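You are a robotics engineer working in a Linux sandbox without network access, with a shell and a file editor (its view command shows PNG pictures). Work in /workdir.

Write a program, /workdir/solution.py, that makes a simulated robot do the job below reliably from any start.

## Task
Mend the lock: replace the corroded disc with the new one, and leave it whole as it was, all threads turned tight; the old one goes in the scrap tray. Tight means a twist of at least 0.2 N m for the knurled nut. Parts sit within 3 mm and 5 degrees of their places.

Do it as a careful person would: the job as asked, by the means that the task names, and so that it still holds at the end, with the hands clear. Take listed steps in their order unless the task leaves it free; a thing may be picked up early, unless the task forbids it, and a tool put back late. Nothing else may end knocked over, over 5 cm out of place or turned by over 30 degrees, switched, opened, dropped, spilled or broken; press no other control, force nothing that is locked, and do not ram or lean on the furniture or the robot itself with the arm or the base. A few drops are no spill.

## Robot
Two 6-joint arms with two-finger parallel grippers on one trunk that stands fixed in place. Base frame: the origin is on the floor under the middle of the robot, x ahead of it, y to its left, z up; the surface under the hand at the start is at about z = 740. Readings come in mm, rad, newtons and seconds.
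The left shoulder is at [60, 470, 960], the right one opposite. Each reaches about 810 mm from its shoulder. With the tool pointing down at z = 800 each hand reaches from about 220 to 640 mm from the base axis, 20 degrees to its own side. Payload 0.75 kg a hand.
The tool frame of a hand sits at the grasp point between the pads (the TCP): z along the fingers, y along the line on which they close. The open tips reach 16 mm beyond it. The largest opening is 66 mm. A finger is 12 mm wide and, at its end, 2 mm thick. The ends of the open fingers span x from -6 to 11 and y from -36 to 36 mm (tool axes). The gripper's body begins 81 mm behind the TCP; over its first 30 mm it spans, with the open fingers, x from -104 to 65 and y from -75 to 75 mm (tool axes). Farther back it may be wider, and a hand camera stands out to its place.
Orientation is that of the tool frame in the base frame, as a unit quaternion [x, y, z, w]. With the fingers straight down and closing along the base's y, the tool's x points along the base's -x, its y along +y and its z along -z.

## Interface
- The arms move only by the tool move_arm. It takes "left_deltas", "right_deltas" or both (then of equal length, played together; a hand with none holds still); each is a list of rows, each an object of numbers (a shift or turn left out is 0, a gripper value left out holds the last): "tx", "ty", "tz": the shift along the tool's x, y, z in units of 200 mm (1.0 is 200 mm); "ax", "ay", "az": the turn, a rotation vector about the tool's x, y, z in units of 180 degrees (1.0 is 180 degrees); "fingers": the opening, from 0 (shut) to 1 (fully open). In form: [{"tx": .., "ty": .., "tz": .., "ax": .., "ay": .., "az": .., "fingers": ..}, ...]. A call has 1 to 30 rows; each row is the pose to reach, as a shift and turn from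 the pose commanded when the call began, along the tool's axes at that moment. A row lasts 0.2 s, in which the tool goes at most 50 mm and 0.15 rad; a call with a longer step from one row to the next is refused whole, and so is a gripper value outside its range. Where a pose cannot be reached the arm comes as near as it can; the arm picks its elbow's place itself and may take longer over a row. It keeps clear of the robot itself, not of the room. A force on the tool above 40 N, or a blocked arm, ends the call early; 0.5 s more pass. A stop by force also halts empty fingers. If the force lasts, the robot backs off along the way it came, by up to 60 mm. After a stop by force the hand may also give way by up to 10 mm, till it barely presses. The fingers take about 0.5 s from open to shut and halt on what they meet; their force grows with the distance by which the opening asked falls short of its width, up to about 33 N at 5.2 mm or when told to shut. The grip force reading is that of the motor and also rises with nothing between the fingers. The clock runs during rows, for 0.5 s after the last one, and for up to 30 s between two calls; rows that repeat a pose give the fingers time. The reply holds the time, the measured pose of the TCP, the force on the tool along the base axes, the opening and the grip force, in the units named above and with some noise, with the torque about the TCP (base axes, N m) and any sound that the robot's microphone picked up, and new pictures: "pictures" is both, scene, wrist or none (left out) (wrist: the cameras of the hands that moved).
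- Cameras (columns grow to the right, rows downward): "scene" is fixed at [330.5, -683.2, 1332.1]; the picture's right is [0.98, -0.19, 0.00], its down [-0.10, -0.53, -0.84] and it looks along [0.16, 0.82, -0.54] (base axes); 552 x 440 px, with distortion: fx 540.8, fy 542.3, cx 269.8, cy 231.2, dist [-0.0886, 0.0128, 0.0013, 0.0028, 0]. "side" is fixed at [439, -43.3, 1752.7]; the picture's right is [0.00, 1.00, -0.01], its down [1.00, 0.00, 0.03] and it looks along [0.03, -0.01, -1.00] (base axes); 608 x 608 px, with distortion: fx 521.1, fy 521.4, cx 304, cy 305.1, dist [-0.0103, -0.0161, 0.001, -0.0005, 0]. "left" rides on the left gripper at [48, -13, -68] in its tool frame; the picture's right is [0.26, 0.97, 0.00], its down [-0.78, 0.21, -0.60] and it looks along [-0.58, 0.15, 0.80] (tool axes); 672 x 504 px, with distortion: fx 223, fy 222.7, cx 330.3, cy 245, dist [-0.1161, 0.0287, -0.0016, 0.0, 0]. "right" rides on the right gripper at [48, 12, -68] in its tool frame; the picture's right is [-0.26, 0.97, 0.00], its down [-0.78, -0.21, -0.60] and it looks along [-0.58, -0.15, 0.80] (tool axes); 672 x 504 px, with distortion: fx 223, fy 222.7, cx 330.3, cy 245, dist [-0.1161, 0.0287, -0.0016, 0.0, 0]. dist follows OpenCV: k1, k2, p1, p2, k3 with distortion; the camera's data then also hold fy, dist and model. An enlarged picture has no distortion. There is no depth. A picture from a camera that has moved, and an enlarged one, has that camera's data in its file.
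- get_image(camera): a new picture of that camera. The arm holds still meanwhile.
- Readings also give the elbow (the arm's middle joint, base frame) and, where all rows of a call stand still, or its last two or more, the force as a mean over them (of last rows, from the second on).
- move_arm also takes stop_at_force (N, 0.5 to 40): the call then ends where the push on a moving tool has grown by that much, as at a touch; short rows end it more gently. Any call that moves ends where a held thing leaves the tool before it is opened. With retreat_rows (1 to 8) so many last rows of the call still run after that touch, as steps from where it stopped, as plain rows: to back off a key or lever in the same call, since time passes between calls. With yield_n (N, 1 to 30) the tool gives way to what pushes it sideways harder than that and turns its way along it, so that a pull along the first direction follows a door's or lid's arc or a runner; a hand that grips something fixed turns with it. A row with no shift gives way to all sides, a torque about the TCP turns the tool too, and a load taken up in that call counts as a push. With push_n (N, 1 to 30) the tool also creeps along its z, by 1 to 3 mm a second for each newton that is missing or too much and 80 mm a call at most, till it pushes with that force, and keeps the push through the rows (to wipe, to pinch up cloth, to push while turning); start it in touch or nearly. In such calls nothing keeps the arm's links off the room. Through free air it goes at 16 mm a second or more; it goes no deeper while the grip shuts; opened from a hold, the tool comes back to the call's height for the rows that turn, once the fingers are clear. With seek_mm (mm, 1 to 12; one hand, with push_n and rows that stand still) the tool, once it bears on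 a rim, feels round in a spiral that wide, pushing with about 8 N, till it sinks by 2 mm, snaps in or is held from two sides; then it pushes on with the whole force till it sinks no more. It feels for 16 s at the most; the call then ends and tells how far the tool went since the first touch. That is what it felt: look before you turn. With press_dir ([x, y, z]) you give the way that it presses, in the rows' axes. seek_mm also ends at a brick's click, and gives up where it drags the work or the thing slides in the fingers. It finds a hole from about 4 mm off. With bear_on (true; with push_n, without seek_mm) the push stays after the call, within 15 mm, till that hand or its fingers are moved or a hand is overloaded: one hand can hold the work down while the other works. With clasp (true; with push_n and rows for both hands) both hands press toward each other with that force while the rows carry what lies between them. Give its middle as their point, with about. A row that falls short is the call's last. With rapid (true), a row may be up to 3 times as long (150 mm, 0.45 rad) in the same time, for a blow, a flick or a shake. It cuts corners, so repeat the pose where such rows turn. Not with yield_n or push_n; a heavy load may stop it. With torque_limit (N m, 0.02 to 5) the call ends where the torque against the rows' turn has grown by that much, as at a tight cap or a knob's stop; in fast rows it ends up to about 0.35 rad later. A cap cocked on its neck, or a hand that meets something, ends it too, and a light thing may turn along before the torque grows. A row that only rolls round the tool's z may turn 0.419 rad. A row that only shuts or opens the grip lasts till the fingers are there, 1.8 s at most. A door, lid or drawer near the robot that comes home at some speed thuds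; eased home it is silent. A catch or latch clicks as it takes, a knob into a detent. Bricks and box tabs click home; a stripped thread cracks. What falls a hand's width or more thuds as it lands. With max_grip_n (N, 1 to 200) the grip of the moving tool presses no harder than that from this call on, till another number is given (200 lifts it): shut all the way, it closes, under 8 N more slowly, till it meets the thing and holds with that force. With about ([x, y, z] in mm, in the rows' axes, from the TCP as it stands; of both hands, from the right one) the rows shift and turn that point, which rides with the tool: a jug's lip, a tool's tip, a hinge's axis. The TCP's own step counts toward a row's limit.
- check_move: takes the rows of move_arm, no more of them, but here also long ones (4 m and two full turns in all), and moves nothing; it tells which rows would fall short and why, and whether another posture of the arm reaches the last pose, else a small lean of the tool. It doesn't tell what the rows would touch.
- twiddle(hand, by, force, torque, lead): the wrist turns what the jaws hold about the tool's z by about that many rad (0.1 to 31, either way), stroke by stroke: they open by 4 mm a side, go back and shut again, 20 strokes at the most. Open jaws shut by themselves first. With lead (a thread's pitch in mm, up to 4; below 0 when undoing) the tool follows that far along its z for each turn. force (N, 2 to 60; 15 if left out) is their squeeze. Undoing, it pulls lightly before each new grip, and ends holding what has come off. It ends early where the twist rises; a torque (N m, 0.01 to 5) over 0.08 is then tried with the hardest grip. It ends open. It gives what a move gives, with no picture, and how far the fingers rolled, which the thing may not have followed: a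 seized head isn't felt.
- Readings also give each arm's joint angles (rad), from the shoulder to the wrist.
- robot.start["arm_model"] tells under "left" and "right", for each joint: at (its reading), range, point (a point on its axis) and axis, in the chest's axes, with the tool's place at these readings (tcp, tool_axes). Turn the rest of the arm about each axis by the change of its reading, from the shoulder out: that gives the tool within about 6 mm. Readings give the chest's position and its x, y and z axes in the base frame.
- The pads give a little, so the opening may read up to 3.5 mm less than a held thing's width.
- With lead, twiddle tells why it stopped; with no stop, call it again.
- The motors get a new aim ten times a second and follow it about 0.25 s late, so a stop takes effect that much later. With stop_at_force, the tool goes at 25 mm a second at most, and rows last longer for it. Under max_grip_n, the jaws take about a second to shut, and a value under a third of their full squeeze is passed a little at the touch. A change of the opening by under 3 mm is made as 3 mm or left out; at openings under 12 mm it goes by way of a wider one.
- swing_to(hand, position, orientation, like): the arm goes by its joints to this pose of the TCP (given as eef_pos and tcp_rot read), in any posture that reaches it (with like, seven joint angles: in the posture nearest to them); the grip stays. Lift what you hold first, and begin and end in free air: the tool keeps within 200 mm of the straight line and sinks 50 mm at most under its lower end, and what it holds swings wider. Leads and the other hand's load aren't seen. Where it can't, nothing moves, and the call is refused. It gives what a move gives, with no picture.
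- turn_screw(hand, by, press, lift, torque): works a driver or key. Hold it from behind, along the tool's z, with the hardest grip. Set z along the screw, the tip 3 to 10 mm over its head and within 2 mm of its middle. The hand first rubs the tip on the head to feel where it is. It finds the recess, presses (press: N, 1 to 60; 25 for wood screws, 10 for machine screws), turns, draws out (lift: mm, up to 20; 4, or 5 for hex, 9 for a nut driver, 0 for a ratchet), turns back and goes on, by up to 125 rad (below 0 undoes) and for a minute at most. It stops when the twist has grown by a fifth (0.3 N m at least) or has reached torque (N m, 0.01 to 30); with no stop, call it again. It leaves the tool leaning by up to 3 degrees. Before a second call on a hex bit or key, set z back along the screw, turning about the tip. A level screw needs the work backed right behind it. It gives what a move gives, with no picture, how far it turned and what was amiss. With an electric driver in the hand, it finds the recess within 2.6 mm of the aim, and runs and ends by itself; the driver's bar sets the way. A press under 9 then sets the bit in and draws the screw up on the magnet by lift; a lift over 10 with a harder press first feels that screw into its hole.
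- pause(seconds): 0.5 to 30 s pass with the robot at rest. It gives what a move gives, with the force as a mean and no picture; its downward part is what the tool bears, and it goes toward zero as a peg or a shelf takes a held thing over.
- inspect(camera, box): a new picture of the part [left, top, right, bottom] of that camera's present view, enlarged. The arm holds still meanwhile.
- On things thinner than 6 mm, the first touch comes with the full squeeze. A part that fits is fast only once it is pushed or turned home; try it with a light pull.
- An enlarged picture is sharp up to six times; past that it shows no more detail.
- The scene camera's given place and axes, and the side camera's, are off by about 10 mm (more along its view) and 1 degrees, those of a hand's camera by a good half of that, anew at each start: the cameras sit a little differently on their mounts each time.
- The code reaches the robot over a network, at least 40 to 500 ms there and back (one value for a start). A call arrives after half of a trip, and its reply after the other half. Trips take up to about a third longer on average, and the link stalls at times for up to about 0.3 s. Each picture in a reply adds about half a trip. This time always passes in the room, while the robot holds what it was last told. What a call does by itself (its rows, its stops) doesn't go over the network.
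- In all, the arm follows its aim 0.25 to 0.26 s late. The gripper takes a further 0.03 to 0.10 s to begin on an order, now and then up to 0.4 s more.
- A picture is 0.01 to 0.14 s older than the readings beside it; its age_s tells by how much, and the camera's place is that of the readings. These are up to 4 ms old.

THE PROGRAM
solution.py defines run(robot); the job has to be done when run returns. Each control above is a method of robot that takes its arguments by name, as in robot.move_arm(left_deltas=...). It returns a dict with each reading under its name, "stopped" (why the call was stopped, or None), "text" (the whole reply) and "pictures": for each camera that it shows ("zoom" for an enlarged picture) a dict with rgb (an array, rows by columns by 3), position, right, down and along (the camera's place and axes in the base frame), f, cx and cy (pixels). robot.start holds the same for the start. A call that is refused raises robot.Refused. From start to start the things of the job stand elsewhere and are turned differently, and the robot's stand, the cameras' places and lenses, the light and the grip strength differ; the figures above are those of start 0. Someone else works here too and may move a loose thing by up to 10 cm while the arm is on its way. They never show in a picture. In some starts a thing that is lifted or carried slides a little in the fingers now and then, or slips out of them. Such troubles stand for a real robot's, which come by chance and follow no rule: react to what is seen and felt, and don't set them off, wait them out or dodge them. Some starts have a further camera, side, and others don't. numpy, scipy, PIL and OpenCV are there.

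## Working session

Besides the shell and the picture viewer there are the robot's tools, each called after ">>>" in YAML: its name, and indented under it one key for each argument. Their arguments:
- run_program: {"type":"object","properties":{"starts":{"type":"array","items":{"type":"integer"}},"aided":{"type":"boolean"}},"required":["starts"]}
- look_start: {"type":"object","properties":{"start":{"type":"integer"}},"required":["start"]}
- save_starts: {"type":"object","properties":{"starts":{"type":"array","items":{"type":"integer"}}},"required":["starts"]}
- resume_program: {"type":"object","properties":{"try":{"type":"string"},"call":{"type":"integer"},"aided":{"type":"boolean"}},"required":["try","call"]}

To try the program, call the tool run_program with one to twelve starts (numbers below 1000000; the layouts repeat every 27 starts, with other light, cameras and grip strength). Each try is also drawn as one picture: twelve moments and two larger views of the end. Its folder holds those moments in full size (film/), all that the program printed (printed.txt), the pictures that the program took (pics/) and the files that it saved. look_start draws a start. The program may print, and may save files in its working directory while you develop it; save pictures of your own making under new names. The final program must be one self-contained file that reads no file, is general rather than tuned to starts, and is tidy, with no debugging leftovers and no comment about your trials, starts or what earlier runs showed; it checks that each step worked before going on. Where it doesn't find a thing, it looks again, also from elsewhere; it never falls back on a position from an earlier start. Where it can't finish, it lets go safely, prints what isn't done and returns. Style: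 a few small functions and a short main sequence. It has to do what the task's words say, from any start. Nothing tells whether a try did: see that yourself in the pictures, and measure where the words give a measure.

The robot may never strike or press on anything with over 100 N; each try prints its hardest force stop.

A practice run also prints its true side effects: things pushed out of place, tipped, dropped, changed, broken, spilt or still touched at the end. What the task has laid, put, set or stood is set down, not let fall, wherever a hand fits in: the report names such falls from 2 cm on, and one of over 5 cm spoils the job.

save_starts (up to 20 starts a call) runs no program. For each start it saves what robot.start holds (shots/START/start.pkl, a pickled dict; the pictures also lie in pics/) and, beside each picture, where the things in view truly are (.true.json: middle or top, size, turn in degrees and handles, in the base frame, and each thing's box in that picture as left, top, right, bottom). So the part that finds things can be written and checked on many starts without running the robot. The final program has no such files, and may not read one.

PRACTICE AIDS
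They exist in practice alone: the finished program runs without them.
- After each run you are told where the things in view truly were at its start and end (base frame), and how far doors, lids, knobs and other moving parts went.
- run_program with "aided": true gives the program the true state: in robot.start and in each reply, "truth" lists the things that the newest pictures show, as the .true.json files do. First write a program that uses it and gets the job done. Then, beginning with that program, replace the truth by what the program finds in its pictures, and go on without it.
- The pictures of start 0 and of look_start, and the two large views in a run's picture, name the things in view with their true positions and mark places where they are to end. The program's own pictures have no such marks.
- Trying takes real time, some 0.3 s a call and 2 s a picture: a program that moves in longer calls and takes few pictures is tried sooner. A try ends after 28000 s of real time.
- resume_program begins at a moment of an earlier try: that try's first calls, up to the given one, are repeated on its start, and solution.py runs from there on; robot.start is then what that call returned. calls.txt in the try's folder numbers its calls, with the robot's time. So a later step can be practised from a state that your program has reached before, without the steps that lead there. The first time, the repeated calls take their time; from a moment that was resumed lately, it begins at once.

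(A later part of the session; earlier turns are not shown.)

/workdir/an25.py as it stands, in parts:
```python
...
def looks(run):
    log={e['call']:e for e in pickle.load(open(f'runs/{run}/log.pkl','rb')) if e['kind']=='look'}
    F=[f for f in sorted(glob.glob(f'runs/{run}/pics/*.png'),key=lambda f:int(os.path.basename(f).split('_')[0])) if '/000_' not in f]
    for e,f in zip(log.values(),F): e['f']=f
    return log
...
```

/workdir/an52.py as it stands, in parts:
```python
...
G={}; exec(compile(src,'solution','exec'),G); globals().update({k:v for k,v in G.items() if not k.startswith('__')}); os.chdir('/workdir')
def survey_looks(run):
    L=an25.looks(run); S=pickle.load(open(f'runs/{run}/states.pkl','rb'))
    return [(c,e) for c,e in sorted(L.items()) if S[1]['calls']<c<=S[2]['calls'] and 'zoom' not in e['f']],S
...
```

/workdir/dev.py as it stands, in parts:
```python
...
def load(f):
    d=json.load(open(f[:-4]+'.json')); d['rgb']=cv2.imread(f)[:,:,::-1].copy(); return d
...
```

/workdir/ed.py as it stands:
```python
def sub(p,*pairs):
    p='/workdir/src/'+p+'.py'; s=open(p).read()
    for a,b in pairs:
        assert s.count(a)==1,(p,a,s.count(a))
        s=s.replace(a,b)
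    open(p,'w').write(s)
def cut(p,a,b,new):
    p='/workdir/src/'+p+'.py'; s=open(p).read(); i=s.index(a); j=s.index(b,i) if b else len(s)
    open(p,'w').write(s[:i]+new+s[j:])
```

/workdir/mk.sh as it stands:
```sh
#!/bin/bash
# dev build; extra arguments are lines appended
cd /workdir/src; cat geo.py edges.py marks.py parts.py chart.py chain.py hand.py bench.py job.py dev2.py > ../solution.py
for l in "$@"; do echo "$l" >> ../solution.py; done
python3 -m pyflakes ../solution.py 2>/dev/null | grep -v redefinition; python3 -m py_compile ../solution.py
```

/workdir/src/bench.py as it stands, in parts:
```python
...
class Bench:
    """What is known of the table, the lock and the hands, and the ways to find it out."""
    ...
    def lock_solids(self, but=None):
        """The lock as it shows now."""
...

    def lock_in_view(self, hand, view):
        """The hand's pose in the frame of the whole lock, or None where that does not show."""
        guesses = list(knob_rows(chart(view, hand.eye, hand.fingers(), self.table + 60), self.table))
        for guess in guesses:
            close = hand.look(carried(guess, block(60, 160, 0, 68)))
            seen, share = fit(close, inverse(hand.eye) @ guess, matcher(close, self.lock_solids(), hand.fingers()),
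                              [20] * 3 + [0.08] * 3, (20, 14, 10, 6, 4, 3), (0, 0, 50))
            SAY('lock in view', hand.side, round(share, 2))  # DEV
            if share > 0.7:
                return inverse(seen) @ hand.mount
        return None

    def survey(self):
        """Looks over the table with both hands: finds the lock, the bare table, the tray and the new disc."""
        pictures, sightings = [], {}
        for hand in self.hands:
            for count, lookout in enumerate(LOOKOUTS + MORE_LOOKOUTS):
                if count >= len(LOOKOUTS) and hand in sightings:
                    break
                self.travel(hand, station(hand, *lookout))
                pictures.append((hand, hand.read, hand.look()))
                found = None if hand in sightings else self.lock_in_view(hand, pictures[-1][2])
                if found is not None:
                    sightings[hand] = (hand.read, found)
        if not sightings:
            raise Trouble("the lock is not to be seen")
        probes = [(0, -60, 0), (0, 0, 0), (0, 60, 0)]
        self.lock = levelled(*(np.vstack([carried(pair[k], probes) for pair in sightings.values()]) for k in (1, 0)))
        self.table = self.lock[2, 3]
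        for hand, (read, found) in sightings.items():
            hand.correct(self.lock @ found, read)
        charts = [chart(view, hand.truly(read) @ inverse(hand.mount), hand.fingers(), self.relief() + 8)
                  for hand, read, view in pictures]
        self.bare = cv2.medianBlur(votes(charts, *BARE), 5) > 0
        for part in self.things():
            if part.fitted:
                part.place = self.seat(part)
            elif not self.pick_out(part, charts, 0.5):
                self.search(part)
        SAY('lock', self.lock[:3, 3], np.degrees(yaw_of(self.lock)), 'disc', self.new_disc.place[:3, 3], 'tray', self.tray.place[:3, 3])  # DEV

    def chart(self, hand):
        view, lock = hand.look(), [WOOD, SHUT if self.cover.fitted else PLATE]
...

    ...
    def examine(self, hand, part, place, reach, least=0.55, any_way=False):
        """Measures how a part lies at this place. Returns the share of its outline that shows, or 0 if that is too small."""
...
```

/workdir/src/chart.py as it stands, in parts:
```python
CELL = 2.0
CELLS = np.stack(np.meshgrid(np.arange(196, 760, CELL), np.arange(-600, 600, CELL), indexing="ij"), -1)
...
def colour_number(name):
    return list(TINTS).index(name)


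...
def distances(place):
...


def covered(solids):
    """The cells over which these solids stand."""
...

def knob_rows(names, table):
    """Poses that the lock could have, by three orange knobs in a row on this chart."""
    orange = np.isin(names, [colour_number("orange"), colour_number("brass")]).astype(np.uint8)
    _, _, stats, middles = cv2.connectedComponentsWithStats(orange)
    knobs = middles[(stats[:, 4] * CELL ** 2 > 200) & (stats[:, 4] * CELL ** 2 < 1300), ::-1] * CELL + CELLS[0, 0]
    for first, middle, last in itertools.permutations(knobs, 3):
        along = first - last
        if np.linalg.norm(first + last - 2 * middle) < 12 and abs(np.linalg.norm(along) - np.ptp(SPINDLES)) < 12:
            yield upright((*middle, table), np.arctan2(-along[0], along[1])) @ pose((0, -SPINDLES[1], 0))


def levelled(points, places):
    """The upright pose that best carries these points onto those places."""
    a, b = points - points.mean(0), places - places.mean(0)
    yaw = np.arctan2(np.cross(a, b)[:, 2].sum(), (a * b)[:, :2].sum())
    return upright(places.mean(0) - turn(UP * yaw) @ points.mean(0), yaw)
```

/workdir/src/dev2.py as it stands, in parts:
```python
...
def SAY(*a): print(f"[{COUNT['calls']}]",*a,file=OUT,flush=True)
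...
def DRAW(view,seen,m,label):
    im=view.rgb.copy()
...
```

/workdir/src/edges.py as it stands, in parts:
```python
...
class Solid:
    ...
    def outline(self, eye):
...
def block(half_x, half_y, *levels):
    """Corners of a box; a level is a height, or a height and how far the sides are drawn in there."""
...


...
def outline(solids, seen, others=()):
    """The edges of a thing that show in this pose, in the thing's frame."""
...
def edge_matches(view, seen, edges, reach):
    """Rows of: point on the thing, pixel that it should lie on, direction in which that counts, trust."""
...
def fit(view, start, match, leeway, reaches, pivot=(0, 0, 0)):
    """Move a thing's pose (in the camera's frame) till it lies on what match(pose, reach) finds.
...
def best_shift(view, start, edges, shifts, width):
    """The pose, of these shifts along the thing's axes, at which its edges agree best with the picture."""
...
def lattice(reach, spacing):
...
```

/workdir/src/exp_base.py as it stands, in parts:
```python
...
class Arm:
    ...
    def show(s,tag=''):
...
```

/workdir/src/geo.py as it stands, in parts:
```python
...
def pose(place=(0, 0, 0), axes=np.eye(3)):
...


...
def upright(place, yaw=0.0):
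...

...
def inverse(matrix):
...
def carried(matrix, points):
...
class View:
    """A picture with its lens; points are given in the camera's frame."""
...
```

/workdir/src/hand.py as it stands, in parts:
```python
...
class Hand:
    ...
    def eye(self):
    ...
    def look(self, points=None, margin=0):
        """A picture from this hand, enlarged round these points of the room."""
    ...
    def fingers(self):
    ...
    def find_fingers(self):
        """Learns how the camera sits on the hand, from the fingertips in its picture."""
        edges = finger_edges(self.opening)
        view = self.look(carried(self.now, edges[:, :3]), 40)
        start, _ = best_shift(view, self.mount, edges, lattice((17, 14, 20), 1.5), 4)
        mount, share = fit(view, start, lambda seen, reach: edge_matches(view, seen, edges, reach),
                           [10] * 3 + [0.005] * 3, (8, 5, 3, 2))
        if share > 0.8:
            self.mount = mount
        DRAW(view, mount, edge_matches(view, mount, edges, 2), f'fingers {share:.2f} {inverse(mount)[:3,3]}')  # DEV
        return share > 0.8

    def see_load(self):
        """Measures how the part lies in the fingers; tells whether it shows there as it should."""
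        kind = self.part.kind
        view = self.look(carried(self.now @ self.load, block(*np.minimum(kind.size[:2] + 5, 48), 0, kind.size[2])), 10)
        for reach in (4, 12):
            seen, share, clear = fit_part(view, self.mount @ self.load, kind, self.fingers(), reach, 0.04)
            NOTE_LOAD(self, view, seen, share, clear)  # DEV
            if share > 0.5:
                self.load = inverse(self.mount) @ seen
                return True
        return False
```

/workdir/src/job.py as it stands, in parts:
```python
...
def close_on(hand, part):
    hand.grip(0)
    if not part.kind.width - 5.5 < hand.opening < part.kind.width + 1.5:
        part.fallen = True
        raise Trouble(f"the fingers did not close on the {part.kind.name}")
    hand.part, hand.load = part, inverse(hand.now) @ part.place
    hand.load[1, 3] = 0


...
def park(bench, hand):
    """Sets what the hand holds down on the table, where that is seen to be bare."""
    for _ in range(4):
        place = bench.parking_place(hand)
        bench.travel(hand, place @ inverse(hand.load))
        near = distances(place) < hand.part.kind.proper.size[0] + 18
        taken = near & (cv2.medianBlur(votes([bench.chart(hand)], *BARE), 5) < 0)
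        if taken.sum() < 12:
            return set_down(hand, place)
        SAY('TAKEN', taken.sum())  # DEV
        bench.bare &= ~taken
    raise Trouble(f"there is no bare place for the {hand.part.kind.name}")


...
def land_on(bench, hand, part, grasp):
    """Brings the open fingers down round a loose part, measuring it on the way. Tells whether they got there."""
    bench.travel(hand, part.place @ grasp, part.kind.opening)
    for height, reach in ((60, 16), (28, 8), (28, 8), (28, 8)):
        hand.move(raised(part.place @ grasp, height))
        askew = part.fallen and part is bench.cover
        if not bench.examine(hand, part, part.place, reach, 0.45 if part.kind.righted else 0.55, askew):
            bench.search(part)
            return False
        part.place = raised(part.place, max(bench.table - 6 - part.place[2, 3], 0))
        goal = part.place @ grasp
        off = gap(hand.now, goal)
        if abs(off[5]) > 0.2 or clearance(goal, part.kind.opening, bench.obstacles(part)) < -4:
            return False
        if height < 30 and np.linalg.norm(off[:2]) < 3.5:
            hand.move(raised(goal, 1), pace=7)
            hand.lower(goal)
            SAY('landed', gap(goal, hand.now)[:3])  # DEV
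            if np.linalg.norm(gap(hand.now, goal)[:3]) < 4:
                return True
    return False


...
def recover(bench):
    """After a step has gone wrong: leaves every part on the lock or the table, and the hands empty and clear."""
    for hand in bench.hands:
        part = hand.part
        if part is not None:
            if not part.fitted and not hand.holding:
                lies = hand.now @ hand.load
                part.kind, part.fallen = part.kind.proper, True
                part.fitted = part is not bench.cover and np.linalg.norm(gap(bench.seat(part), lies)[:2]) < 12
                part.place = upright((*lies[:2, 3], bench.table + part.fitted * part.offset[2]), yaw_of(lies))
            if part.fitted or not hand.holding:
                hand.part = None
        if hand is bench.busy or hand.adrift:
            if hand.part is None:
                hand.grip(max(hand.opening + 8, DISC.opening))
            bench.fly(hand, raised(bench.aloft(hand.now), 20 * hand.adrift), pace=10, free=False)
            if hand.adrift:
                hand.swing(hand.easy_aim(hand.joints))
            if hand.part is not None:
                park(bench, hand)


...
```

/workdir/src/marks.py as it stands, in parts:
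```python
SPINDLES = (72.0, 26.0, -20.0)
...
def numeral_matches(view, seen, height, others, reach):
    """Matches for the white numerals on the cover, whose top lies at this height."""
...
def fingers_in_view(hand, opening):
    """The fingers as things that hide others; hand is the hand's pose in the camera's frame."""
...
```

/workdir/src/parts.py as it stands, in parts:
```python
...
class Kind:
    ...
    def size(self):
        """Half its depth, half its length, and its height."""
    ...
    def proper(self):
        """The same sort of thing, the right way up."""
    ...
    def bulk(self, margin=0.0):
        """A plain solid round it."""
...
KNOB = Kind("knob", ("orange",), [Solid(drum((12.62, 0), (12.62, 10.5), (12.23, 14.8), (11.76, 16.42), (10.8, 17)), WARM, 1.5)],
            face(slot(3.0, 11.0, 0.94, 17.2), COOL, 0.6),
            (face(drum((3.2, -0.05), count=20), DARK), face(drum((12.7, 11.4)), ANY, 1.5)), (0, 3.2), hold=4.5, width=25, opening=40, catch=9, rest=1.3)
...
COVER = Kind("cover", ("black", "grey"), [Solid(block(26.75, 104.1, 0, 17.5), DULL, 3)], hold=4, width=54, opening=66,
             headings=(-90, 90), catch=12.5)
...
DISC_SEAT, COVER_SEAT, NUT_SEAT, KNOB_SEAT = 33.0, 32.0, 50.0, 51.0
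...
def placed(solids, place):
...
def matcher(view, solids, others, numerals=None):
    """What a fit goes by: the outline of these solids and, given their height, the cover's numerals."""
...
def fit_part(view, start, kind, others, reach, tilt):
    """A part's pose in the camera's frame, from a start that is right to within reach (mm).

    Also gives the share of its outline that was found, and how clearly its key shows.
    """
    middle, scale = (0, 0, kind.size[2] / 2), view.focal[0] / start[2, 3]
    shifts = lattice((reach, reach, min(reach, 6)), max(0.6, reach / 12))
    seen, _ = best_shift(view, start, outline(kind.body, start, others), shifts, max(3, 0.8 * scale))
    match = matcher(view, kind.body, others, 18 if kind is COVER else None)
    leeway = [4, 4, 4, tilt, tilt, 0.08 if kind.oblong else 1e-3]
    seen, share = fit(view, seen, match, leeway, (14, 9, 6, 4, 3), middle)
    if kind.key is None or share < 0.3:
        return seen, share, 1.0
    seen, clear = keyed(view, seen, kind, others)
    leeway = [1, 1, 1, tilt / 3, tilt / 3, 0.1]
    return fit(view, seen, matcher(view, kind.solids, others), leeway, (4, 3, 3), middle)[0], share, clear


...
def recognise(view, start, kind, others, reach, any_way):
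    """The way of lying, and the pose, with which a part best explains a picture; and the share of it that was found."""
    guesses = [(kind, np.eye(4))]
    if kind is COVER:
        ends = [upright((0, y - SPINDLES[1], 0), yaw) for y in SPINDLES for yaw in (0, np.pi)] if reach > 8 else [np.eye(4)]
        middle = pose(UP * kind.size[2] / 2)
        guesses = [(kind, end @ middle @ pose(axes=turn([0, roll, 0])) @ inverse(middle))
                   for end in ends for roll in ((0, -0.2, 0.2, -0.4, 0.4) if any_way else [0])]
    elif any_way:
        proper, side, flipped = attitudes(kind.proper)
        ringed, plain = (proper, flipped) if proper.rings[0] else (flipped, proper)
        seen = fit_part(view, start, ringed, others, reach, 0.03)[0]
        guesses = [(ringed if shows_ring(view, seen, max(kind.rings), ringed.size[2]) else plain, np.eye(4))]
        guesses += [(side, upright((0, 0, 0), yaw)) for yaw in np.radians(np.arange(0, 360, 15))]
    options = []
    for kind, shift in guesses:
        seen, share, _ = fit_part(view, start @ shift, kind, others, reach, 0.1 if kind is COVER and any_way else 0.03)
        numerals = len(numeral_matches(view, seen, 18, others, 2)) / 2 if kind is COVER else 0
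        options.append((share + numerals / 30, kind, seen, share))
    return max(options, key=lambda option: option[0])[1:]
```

```bash
cd /workdir && awk -F'[][]' '$2>=183 && $2<=425' runs/037_start356/dev.txt | grep -v "candidate" | cut -c1-190 | head -80
```

```text
[184]   load nut 0.99 1.0 [-0.2 -0.1 -0. ] [-0.5  0.7  0. ] w 25.7
[184] park nut 1.9 (array([ 316. , -228. ,  738.9]), np.float64(-59.0))
[188] !! right t 365.8 [ 316.  -229.1  774.5] F [0.7 1.7 1.9] w 0.0 stopped in row 7 (right hand): the held thing left the tool; the commanded pose is now the measured one []
[188] TROUBLE the right arm was stopped: stopped in row 7 (right hand): the held thing left the tool; the commanded pose is now the measured one
[195]   examine nut flip 0.84 [1.  1.7 0.8] [0.7 0.9 0. ] at [ 343.  -214.3  739.7] -59.4 T[ 360. -222.  747.] z740.0 y-177.0 t180
[199]   examine nut flip 0.8 [11.   2.9  4.3] [ 1.9  1.6 -0. ] at [ 354.1 -211.5  744. ] 15.6 T[ 360. -222.  747.] z740.0 y-177.0 t180
[201]   examine nut flip 0.76 [ 1.  -0.8  0.5] [ 2.9  2.  -0. ] at [ 355.3 -212.6  744.5] 15.7 T[ 360. -222.  747.] z740.0 y-177.0 t180
[202] landed [ 1.6 -0.4 -0.1]
[206]   load nut 0.64 1.0 [-1.4 -0.3  0.9] [-1.5  2.5  0. ] w 25.1
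[206] park nut 2.7 (array([ 340. , -252. ,  738.9]), np.float64(-39.0))
[218] set down nut [ 1.2  1.9 -2.8] [-5.3 -5.7 11.5]
[226]   examine nut side 0.66 [-5.6  3.9  1.3] [0.6 0.7 5. ] at [ 332.4 -222.1  740.2] -34.5 T[ 349. -230.  753.] z735.0 y54.0 t90
[227]   examine nut up 0.0 [11.3  2.8 -2.3] [0. 0. 0.] at [ 405.3 -117.2  736.6] -39.5 T[ 349. -230.  753.] z735.0 y54.0 t90
[231]   examine nut side 0.51 [ 1.3 13.7 -3.3] [   0.4   -0.2 -178.1] at [449.3 -98.3 735.6] 147.4 T[ 349. -230.  753.] z735.0 y54.0 t90
[235]   examine nut side 0.5 [-3.  -1.3 -1.4] [-1.3 -1.9  0.8] at [ 331.  -223.3  737.5] -33.7 T[ 349. -230.  753.] z735.0 y54.0 t90
[236]   examine nut up 0.0 [-0.  0.  0.] [-0. -0. -0.] at [ 438.  -102.   767.3] -34.5 T[ 349. -230.  753.] z735.0 y54.0 t90
[237]   examine nut side 0.24 [  9.2 -14.3  -2.7] [ 0.   0.  12.1] at [ 575.2 -116.3  736.2] -22.4 T[ 349. -230.  753.] z735.0 y54.0 t90
[243]   examine nut side 0.5 [ 12.2 -12.6   4.8] [ -0.   -0.  -56.5] at [462.2 135.4 743.6] -91.0 T[ 349. -230.  753.] z735.0 y54.0 t90
[247]   examine nut side 0.86 [-3.8 -0.8 -0.6] [ 0.4  0.3 -2.4] at [ 332.2 -244.8  738.3] -36.9 T[ 349. -230.  753.] z735.0 y54.0 t90
[253]   examine nut side 0.08 [10.2  9.9 -2.2] [-0.1 -0.1 -0.7] at [ 342.4 -235.   736. ] -37.6 T[ 349. -230.  753.] z735.0 y54.0 t90
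[258]   examine nut side 0.68 [-3.   2.  -3.1] [0.5 0.7 2.3] at [ 333.  -222.   735.8] -34.6 T[ 349. -230.  753.] z735.0 y54.0 t90
[259]   examine nut side 0.38 [ 3.1 15.6 -4.3] [-0.  -0.8 73.8] at [ 447.1 -104.4  734.6] 36.9 T[ 349. -230.  753.] z735.0 y54.0 t90
[260]   examine nut up 0.0 [-0. -0. -0.] [0. 0. 0.] at [ 386.  -114.   738.9] -36.9 T[ 349. -230.  753.] z735.0 y54.0 t90
[261]   examine nut up 0.0 [14.7  2.1 -4.7] [-0.  0. -0.] at [ 528.7 -269.9  734.2] -36.9 T[ 349. -230.  753.] z735.0 y54.0 t90
[265]   examine nut side 0.54 [ 0.6 16.1 -5.9] [   0.1   -0.1 -179.8] at [450.6 -97.9 733. ] 145.6 T[ 349. -230.  753.] z735.0 y54.0 t90
[269]   examine nut side 0.58 [-0.2  3.2 -6.2] [-1.4 -2.   1.6] at [ 333.8 -220.8  732.7] -33.0 T[ 349. -230.  753.] z735.0 y54.0 t90
[270]   examine nut flip 0.09 [ 5.9 -3.5  6.1] [ 0. -0.  0.] at [ 443.9 -105.5  773.4] -34.6 T[ 349. -230.  753.] z735.0 y54.0 t90
[276]   examine nut side 0.61 [  3.4 -11.7  -6. ] [  -0.3   -0.  -107. ] at [455.4 134.3 732.9] -141.6 T[ 349. -230.  753.] z735.0 y54.0 t90
[280]   examine nut side 0.86 [-4.5  6.   2.9] [ 0.2  0.1 -1.4] at [ 331.5 -240.   741.8] -35.9 T[ 349. -230.  753.] z735.0 y54.0 t90
[286]   examine nut side 0.17 [13.8  7.9  6.8] [-0.  -0.1  0.3] at [ 345.3 -232.2  748.5] -35.6 T[ 349. -230.  753.] z735.0 y54.0 t90
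[291]   examine nut side 0.69 [-3.3  1.4 -2. ] [0.2 0.3 1.4] at [ 332.7 -222.6  736.9] -34.5 T[ 349. -230.  753.] z735.0 y54.0 t90
[292]   examine nut side 0.43 [-1.2 12.5 -4.2] [-0.1 -0.2 15.4] at [ 440.8 -105.5  734.7] -20.5 T[ 349. -230.  753.] z735.0 y54.0 t90
[293]   examine nut up 0.0 [ 5.6 11.8 -1.2] [ 0. -0.  0.] at [387.6 -98.2 737.7] -35.9 T[ 349. -230.  753.] z735.0 y54.0 t90
[294]   examine nut up 0.0 [0. 0. 0.] [-0. -0.  0.] at [ 514.  -264.   738.9] -35.9 T[ 349. -230.  753.] z735.0 y54.0 t90
[298]   examine nut up 0.39 [-0.8  2.  -6.1] [0.4 0.1 0. ] at [ 447.2 -110.   732.8] -34.5 T[ 349. -230.  753.] z735.0 y54.0 t90
[302]   examine nut side 0.5 [-0.6 -1.2 -6.4] [-0.8 -1.1 -0.2] at [ 331.4 -223.2  732.5] -34.7 T[ 349. -230.  753.] z735.0 y54.0 t90
[303]   examine nut up 0.0 [0. 0. 0.] [-0. -0.  0.] at [ 438.  -102.   767.3] -34.5 T[ 349. -230.  753.] z735.0 y54.0 t90
[309]   examine nut side 0.62 [ 2.2 -7.3 -0.6] [  -1.3    0.6 -163.1] at [454.2 138.7 738.3] 162.4 T[ 349. -230.  753.] z735.0 y54.0 t90
[313]   examine nut side 0.84 [-4.2  2.   3. ] [ 0.2  0.1 -1.5] at [ 331.8 -240.   741.9] -36.0 T[ 349. -230.  753.] z735.0 y54.0 t90
[319]   examine nut side 0.17 [13.4  8.1  6.1] [-0.1 -0.2  0. ] at [ 345.3 -231.9  748. ] -36.0 T[ 349. -230.  753.] z735.0 y54.0 t90
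[324]   examine nut side 0.68 [-3.2  1.   0.8] [-0.  -0.   1.1] at [ 332.8 -223.   739.7] -34.9 T[ 349. -230.  753.] z735.0 y54.0 t90
[325]   examine nut side 0.41 [-2.1 12.  -2. ] [ 0.   0.  15.7] at [ 439.9 -106.   736.9] -20.3 T[ 349. -230.  753.] z735.0 y54.0 t90
[326]   examine nut up 0.0 [ 0. -0.  0.] [0. 0. 0.] at [ 382.  -108.   738.9] -36.0 T[ 349. -230.  753.] z735.0 y54.0 t90
[327]   examine nut up 0.0 [16.3  2.6 -5.8] [ 0.  0. -0.] at [ 528.3 -261.4  733.1] -36.0 T[ 349. -230.  753.] z735.0 y54.0 t90
[331]   examine nut side 0.46 [ 0.3 13.8 -2.4] [   0.2   -0.1 -176.7] at [448.3 -98.2 736.5] 148.4 T[ 349. -230.  753.] z735.0 y54.0 t90
[335]   examine nut side 0.58 [-2.7 -1.4 -2.3] [-1.4 -2.   0.6] at [ 331.3 -223.4  736.6] -34.3 T[ 349. -230.  753.] z735.0 y54.0 t90
[336]   examine nut up 0.0 [-0. -0.  0.] [-0.  0. -0.] at [ 438.  -102.   767.3] -34.9 T[ 349. -230.  753.] z735.0 y54.0 t90
[342]   examine nut side 0.67 [ -0.1 -11.8  -6.2] [   0.3   -0.  -120.4] at [451.9 134.2 732.7] -155.2 T[ 349. -230.  753.] z735.0 y54.0 t90
[346]   examine nut side 0.82 [-3.9 -2.  -0.3] [ 0.3  0.3 -1.9] at [ 332.1 -244.   738.6] -36.8 T[ 349. -230.  753.] z735.0 y54.0 t90
[352]   examine nut side 0.08 [11.4  9.8  3.9] [-0.1 -0.2 -1. ] at [ 343.5 -234.3  742.5] -37.8 T[ 349. -230.  753.] z735.0 y54.0 t90
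[357]   examine nut side 0.7 [-3.6  1.1  3. ] [-0.1 -0.1  1.8] at [ 332.4 -222.9  741.9] -35.0 T[ 349. -230.  753.] z735.0 y54.0 t90
[361]   examine nut side 0.77 [22.1  5.   4.9] [ 0.5  0.8 -2.9] at [ 354.5 -217.9  746.8] -37.9 T[ 349. -230.  753.] z735.0 y54.0 t90
[363]   examine nut side 0.83 [ 0.3 -1.3  0.8] [0.2 0.5 0.4] at [ 355.  -219.3  747.6] -37.5 T[ 349. -230.  753.] z735.0 y54.0 t90
[364] landed [ 0.6  0.2 -0.1]
[368]   load nut 0.82 1.0 [ 0.6 -0.5 -1. ] [0.5 0.4 0. ] w 24.8
[368] park nut 3.0 (array([ 340. , -216. ,  738.9]), np.float64(-39.0))
[381] set down nut [ 0.7  1.  -5.1] [-5.4 -6.2 11.8]
[389]   examine nut up 0.81 [-0.9 -0.9  1.7] [ 0.5 -0.1 -0. ] at [ 333.1 -190.9  740.5] -39.6 T[ 350. -197.  747.] z740.0 y-14.0 t0
[393]   examine nut up 0.89 [  9.7 -11.1  -3.7] [-0.4  0.7  0. ] at [ 342.7 -202.1  736.9] -39.6 T[ 350. -197.  747.] z740.0 y-14.0 t0
[395]   examine nut up 0.91 [ 2.1 -0.3  0. ] [-0.9  0.5 -0. ] at [ 344.9 -202.4  736.9] -39.6 T[ 350. -197.  747.] z740.0 y-14.0 t0
[396] landed [0.4 0.2 0.2]
[400]   load nut 0.96 1.0 [ 2.8 -0.1  0.3] [-0.5  0.1  0. ] w 25.1
[400] park nut 1.7 (array([ 352. , -204. ,  738.9]), np.float64(41.0))
[407] set down nut [-0.3  0.3  1.3] [-3.5 -4.9 12.5]
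[410] ===== 6 take off the cover t 847.0 real 1219
[410] grasp cover left 1.6 -89.0 0.3
[416]   sight l 12 0.92 [-1.1  1.8 -3.4] [-0.4 -0.6 -0.1]
[418]   sight l 0 0.9 [-0.5 -0.1  0.1] [ 0.1 -0.  -0.2]
[419]   examine cover up 0.99 [-0.1  0.3  0.3] [0.1 0.2 0.1] at [463.   19.4 771.2] 0.7 T[467.  23. 781.] z772.0 y-90.0 t0
[421]   sight l 0 0.87 [-0.7 -0.2  0.3] [ 0.  -0.  -0.2]
[424]   sight l 0 0.91 [ 0.1 -0.1 -0.1] [-0. -0. -0.]
[425] landed [1.1 0.2 0.5]
```

```bash
cd /workdir && awk -F'[][]' '$2>=200 && $2<=300' runs/037_start351/dev.txt | cut -c1-190 | head -60
```

```text
[201]   sight l 12 0.92 [-1.1  2.2 -3. ] [ 0.1 -0.7  0.2]
[203]   sight l 0 0.92 [-0.6 -0.2 -0.1] [ 0.  -0.1 -0.1]
[204]   examine cover up 1.0 [ 0.   0.  -0.1] [-0.   0.1  0. ] at [466.3  23.7 771. ] 0.2 T[467.  23. 781.] z772.0 y-90.0 t0
[206]   sight l 0 0.89 [-0.4  0.   0.3] [ 0.  -0.1 -0.2]
[207] landed [-1.7 -0.3 -0.8]
[210] !! left t 452.5 [465.6  24.  873.2] F [-0.3  0.6 -2.2] w 0.0 stopped in row 7 (left hand): the held thing left the tool; the commanded pose is now the measured one []
[210] TROUBLE the left arm was stopped: stopped in row 7 (left hand): the held thing left the tool; the commanded pose is now the measured one
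[216]   sight l 12 0.94 [1.  0.1 0.6] [-0.1  0.1  0.3]
[218]   sight l 0 0.93 [-1.  -0.3 -0.6] [ 0.1 -0.  -0.2]
[219]   examine cover up 1.0 [0.  0.1 0.2] [0.  0.2 0.1] at [466.3  23.8 771.3] 0.3 T[467.  23. 781.] z772.0 y-90.0 t0
[221]   sight l 0 0.89 [-0.2 -0.2 -0.1] [ 0.  -0.1 -0.1]
[222] landed [-1.2  0.2 -2. ]
[226]   load cover 0.94 1.0 [-0.1 -0.8  0. ] [0.1 0.1 0. ] w 53.1
[226] park cover 3.8 (array([316. ,  24. , 739.1]), np.float64(40.0))
[234] set down cover [ 0.1 -0.  -2.7] [-2.2  3.1  9.1]
[237] ===== 7 find the corroded disc t 494.8 real 677
[237] grasp disc left 0.6 -67.0 0.2
[241]   sight l 12 0.93 [1.2 0.4 1.8] [ 0.2 -0.9  0.3]
[242] greens [-0.2  0.3 -0.2]
[242] ===== 8 lay the corroded disc in the tray t None real 687
[242] grasp corroded disc left 0.6 -67.0 0.2
[245]   sight l 12 0.93 [ 0.  -0.1 -0.3] [ 0.1  0.  -0.1]
[247]   sight l 0 0.94 [ 0.1 -0.1 -0.1] [ 0.   0.  -0.1]
[248]   examine corroded disc up 0.9 [0.  0.1 0.2] [ 0.3 -0.8  0.2] at [466.2  49.8 772.3] 0.4 T[467.  49. 779.] z773.0 y-90.0 t0
[250]   sight l 0 0.9 [ 0.  -0.3  0. ] [-0.1  0.1 -0.1]
[251] landed [ 0.4 -1.5  0.5]
[253] !! left t 516.9 [466.6  47.3 804. ] F [ 0.   0.5 -2.8] w 0.0 stopped in row 9 (left hand): the held thing left the tool; the commanded pose is now the measured one []
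[253] TROUBLE the left arm was stopped: stopped in row 9 (left hand): the held thing left the tool; the commanded pose is now the measured one
[259]   sight l 12 0.94 [-0.5  0.2  0.4] [ 0.  -0.4  0.2]
[261]   sight l 0 0.92 [ 0.2  0.2 -0.6] [ 0.   0.1 -0.1]
[262]   examine corroded disc up 0.93 [0.1 0.3 0.5] [ 0.3 -1.1  1.2] at [466.3  49.9 772.5] 1.6 T[467.  49. 779.] z773.0 y-89.0 t0
[264]   sight l 0 0.89 [ 0.1 -0.5 -0. ] [-0.   0.1 -0. ]
[265] landed [ 0.1 -1.6  0.2]
[269]   load corroded disc 0.89 0.68 [ 0.6 -1.  -0.3] [ 0.4 -0.9 -1. ] w 26.9
[272] candidate scrap tray 0.93 [556. 270.] was [556. 276.]
[276] set down corroded disc [-0.  -0.3  0.5] [-0.7  1.   7.4]
[281] candidate corroded disc 0.91 [556. 270.] was [556.  269.7]
[281] ===== 9 put on the new disc t None real 768
[281] grasp new disc left 0.6 -67.0 0.2
[285]   examine new disc up 0.95 [ 4.2  4.8 -0.2] [  1.6  -0.9 -78.1] at [322.2 194.8 738.9] -78.1 T[322. 194. 746.] z740.0 y-169.0 t0
[290]   examine new disc up 0.74 [ 0.4 -3.6  1.7] [ 0.4 -0.4 -0. ] at [322.4 191.1 740.6] -78.1 T[322. 194. 746.] z740.0 y-169.0 t0
[292]   examine new disc up 0.73 [ 0.  0. -0.] [ 0.5 -0.7  0.4] at [322.4 191.1 740.6] -77.7 T[322. 194. 746.] z740.0 y-169.0 t0
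[293] landed [-1.6  1.5 -0.2]
[297]   load new disc 0.79 0.71 [-0.7 -0.5 -0.1] [ 0.7 -1.   0.4] w 26.8
[300]   sight l 12 0.92 [-0.1  0.6  0.3] [0.  0.3 0.1]
```

```bash
cd /workdir && cat > /tmp/e.py <<'E'
from ed import *
cut('chart','def knob_rows','def levelled','''def knob_rows(view, eye, others, table):
    """Poses that the lock could have, by three orange knobs in a row in this picture."""
    height = KNOB_SEAT + KNOB.size[2] / 2
    names = chart(view, eye, others, table + height)
    orange = np.isin(names, [colour_number("orange"), colour_number("brass")]).astype(np.uint8)
    _, _, stats, middles = cv2.connectedComponentsWithStats(orange)
    knobs = middles[(stats[:, 4] * CELL ** 2 > 200) & (stats[:, 4] * CELL ** 2 < 1800), ::-1] * CELL + CELLS[0, 0]
    for first, middle, last in itertools.permutations(knobs, 3):
        along = first - last
        scale = np.ptp(SPINDLES) / np.linalg.norm(along)
        if np.linalg.norm(first + last - 2 * middle) < 14 and abs(scale - 1) < 0.25:
            place = eye[:3, 3] + scale * (np.r_[middle, table + height] - eye[:3, 3])
            yield upright(place, np.arctan2(-along[0], along[1])) @ pose((0, -SPINDLES[1], -height))


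''')
sub('bench',('''        guesses = list(knob_rows(chart(view, hand.eye, hand.fingers(), self.table + 60), self.table))
        for guess in guesses:
''','''        for guess in list(knob_rows(view, hand.eye, hand.fingers(), self.table)):
'''),('''for hand, read, view in pictures]''','''for hand, read, view in pictures if hand in sightings]'''))
cut('hand','        start, _ = best_shift(view, self.mount, edges','    def see_load','''        for spacing, width in ((1.5, 8), (1.35, 5), (1.2, 4)):
            start, _ = best_shift(view, self.mount, edges, lattice((18, 15, 21), spacing), width)
            mount, share = fit(view, start, lambda seen, reach: edge_matches(view, seen, edges, reach),
                               [10] * 3 + [0.005] * 3, (12, 8, 5, 3, 2))
            DRAW(view, mount, edge_matches(view, mount, edges, 2), f'fingers {share:.2f} {inverse(mount)[:3,3]}')  # DEV
            if share > 0.85:
                self.mount = mount
                return True
        return False

''')
sub('parts',('''    shifts = lattice((reach, reach, min(reach, 6)), max(0.6, reach / 12))
    seen, _ = best_shift(view, start, outline(kind.body, start, others), shifts, max(3, 0.8 * scale))
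''','''    shifts = lattice((reach, reach, min(reach, 6)), max(0.6, reach / 12))
    seen, _ = best_shift(view, start, outline(kind.body, start, others), shifts, max(3, max(0.8, reach / 20) * scale))
'''))
sub('job',('''        near = distances(place) < hand.part.kind.proper.size[0] + 18
''','''        near = covered(placed([hand.part.kind.proper.bulk(15)], place))
'''),('''        askew = part.fallen and part is bench.cover
        if not bench.examine(hand, part, part.place, reach, 0.45 if part.kind.righted else 0.55, askew):
''','''        askew, least = part.fallen and part is bench.cover, 0.45 if part.kind.righted else 0.55
        if not any(bench.examine(hand, part, part.place, *way, askew) for way in ((reach, least), (2.2 * reach, 0.65))):
'''))
E
PYTHONPATH=. python3 /tmp/e.py && ./mk.sh && cat > an55.py <<'E'
# margins of knob_rows, and the lock fit from its guess on the saved close-up
from an52 import *
from multiprocessing import Pool
def job(run):
    L=an25.looks(run); S=pickle.load(open(f'runs/{run}/states.pkl','rb')); out=[]
    if 2 not in S or 1 not in S: return []
    class R: start=pickle.load(open(f'/workdir/runs/{run}/start.pkl','rb'))
    b=Bench(R); done=set()
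    for c,e in sorted(L.items()):
        if not(S[1]['calls']<c<=S[2]['calls']) or 'zoom' in e['f'] or e['side'] in done: continue
        done.add(e['side']); eye=e['now']@inverse(e['mount']); fing=fingers_in_view(e['mount'],e['opening'])
        gs=list(knob_rows(View(an25.load(e['f'])),eye,fing,740.)); sh=[]
        close=View(an25.load(L[c+1]['f'] if c+1 in L else e['f']))
        for g in gs: sh.append(round(float(fit(close,inverse(eye)@g,matcher(close,b.lock_solids(),fing),[20]*3+[.08]*3,(20,14,10,6,4,3),(0,0,50))[1]),2))
        out.append((run,e['side'],[round(g[2,3]) for g in gs[:1]],sh))
    return out
if __name__=='__main__':
    runs=[os.path.basename(r) for r in sorted(glob.glob('runs/03[0367]_*'))]
    with Pool(2) as p: R=sum(p.map(job,runs),[])
    print(len(R),'best shares',np.percentile([max(r[3],default=0) for r in R],[0,2,5,25,50]),'z',np.percentile([r[2][0] for r in R if r[2]],[0,5,50,95,100]))
    for r in R:
        if max(r[3],default=0)<0.85 or len(r[3])>2 or sorted(r[3])[-2]>0.6: print(r)
E
time python3 an55.py
```

```text
94 best shares [0.8 0.8 0.8 0.9 0.9] z [719.  725.6 745.  770.  813. ]
('030_start222', 'left', [745], [0.48, 0.82])
('030_start223', 'right', [766], [0.52, 0.84])
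('030_start225', 'left', [745], [0.92, 0.61])
('030_start229', 'right', [741], [0.52, 0.83])
('033_start248', 'left', [813], [0.11, 0.91, 0.6, 0.08])
('033_start251', 'left', [754], [0.94, 0.63])
('033_start253', 'right', [739], [0.84, 0.51])
('037_start319', 'right', [775], [0.62, 0.88])
('037_start351', 'right', [733], [0.82, 0.48])
('037_start374', 'left', [719], [0.46, 0.42, 0.93, 0.56, 0.14, 0.11])
real	0m31.196s
user	0m59.487s
sys	0m1.713s
```

```bash
cd /workdir && cat > /tmp/e.py <<'E'
from ed import *
cut('bench','    def lock_in_view','    def survey','''    def lock_in_view(self, hand, view):
        """The hand's pose in the frame of the whole lock, or None where that does not show."""
        best, found = 0.7, None
        for guess in list(knob_rows(view, hand.eye, hand.fingers(), self.table)):
            close = hand.look(carried(guess, block(60, 160, 0, 68)))
            seen, share = fit(close, inverse(hand.eye) @ guess, matcher(close, self.lock_solids(), hand.fingers()),
                              [20] * 3 + [0.08] * 3, (20, 14, 10, 6, 4, 3), (0, 0, 50))
            SAY('lock in view', hand.side, round(share, 2))  # DEV
            if share > best:
                best, found = share, inverse(seen) @ hand.mount
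        return found

''')
sub('job',('''            if not part.fitted and not hand.holding:
''','''            if not hand.holding:
'''),('''< hand.opening < part.kind.width + 1.5:''','''< hand.opening < part.kind.width + 1.5 + 3 * part.fallen:'''))
E
PYTHONPATH=. python3 /tmp/e.py && ./mk.sh && cat > an56.py <<'E'
# numerals seen in the examinations of the cover
from an52 import *
from multiprocessing import Pool
def job(run):
    out=[]
    for c,e in sorted(an25.looks(run).items()):
        if e.get('what')=='cover' and 'f' in e:
            v=View(an25.load(e['f'])); fing=fingers_in_view(e['mount'],e['opening'])
            k,seen,sh=recognise(v,e['start'],COVER,fing,8,False); out.append((run,c,round(float(sh),2),len(numeral_matches(v,seen,18,fing,2))//2))
    return out
if __name__=='__main__':
    runs=[os.path.basename(r) for r in sorted(glob.glob('runs/03[67]_*'))]
    with Pool(2) as p: R=sum(p.map(job,runs),[])
    print(len(R),np.bincount([r[3] for r in R])); print([r for r in R if r[3]<3])
E
time python3 an56.py; tail -12 runs/036_start319/dev.txt | cut -c1-200; tail -3 runs/036_start319/calls.txt | cut -c1-200
```

```text
95 [ 1  1  0  0  0  0  1  1 25 35 22  9]
[('036_start316', 359, 0.02, 0), ('037_start370', 322, 0.07, 1)]
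[228]   sight l 24 0.44 [-11.5   7.2  -7.4] [ 0.6 -3.7  0.6]
[228] TROUBLE the lock does not look as it should
[235]   sight l 12 0.46 [-6.1  9.9 -6.4] [0.1 0.7 0.6]
[235]   sight l 24 0.44 [-16.4  13.9   3.9] [ 2.  -3.3  0.8]
[235] TROUBLE the lock does not look as it should
[242]   sight l 12 0.46 [-6.4  9.8 -5.9] [0.3 0.7 0.6]
[242]   sight l 24 0.47 [-9.2 11.4 -3.4] [ 0.5 -0.5  0.7]
[242] TROUBLE the lock does not look as it should
[249]   sight l 12 0.47 [-6.   9.7 -5.8] [0.3 0.7 0.6]
[249]   sight l 24 0.46 [-24.9   6.8   9.9] [-3.8 -6.3  0.1]
[249] TROUBLE the lock does not look as it should
[255] END real 464
253 469.0 s swing_to
254 470.4 s move_arm
255 471.2 s swing_to
real	0m39.326s
user	1m4.941s
sys	0m4.735s
```

```bash
cd /workdir && grep -h -A2 -E "^\[322\]" runs/037_start370/dev.txt | cut -c1-180; cat > /tmp/e.py <<'E'
from ed import *
sub('parts',('''/ 2 if kind is COVER else 0
        options.append((share + numerals / 30, kind, seen, share))''','''/ 2 if kind is COVER else 3
        options.append((share + numerals / 30, kind, seen, share * (numerals >= 3)))'''))
E
PYTHONPATH=. python3 /tmp/e.py && ./mk.sh "RESUME=('036_start319',6)" "STOP_AT=8" "def PATCH(b):
    b.cover.fitted=False; b.cover.fallen=True; b.busy=None
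    for h in b.hands: h.swing(h.easy_aim(h.joints_for(station(h,*RESTS[0]),h.joints)))"
```

```text
[322]   examine cover up 0.83 [-15.5  59.1  -1.3] [ 0.2 -0.7  0.7] at [299.9  59.1 738. ] 40.8 T[295.  50. 749.] z740.0 y-50.0 t0
[324]   examine cover up 1.0 [0.6 0.6 0.3] [ 0.1 -0.9  0.3] at [300.5  59.7 738.3] 41.1 T[295.  50. 749.] z740.0 y-50.0 t0
[326] landed [-0.6  0.8 -1. ]
```

>>> resume_program:
  try: "036_start319"
  call: 255
  aided: true

```text
start 319: the program ran to its end; ended at 3764 s after 499 calls; force stops 0; side effects: none; picture: runs/038_start319/film.png
truly, at the start (base frame, mm): disc middle [249.0, 56.0, 746.0], turned -113.0 degrees; lock cover middle [467.0, 22.0, 781.0], turned -90.0 degrees; knurled nut middle [467.0, -52.0, 797.0], turned -90.0 degrees; lock knob middle [467.0, 95.0, 799.0], turned -90.0 degrees; lock knob middle [467.0, 49.0, 799.0], turned -90.0 degrees; lock knob middle [467.0, 3.0, 799.0], turned -90.0 degrees; scrap top [434.0, 269.0, 744.0], turned -104.0 degrees; scrap tray middle [434.0, 269.0, 751.0], turned -104.0 degrees
truly, at the end (base frame, mm): disc middle [467.0, 95.0, 779.0], turned -90.0 degrees; disc middle [249.0, 56.0, 746.0], turned -113.0 degrees; disc middle [467.0, 2.0, 779.0], turned -90.0 degrees; lock cover middle [343.0, 363.0, 749.0], turned 36.0 degrees; knurled nut middle [353.0, -156.0, 747.0], turned 74.0 degrees; lock knob middle [317.0, 202.0, 748.0], turned -90.0 degrees; lock knob middle [329.0, 130.0, 748.0], turned -89.0 degrees; lock knob middle [384.0, -231.0, 748.0], turned -172.0 degrees; corroded disc middle [467.0, 48.0, 779.0], turned -90.0 degrees; scrap top [436.0, 264.0, 744.0], turned -103.0 degrees; scrap tray middle [436.0, 264.0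, 751.0], turned -103.0 degrees
Gave up: the cover is not to be seen. Not done: take off the cover; find the corroded disc; lay the corroded disc in the tray; put on the new disc; put on the cover; screw the nut tight; press on knob 1; press on knob 2; press on knob 3.
```

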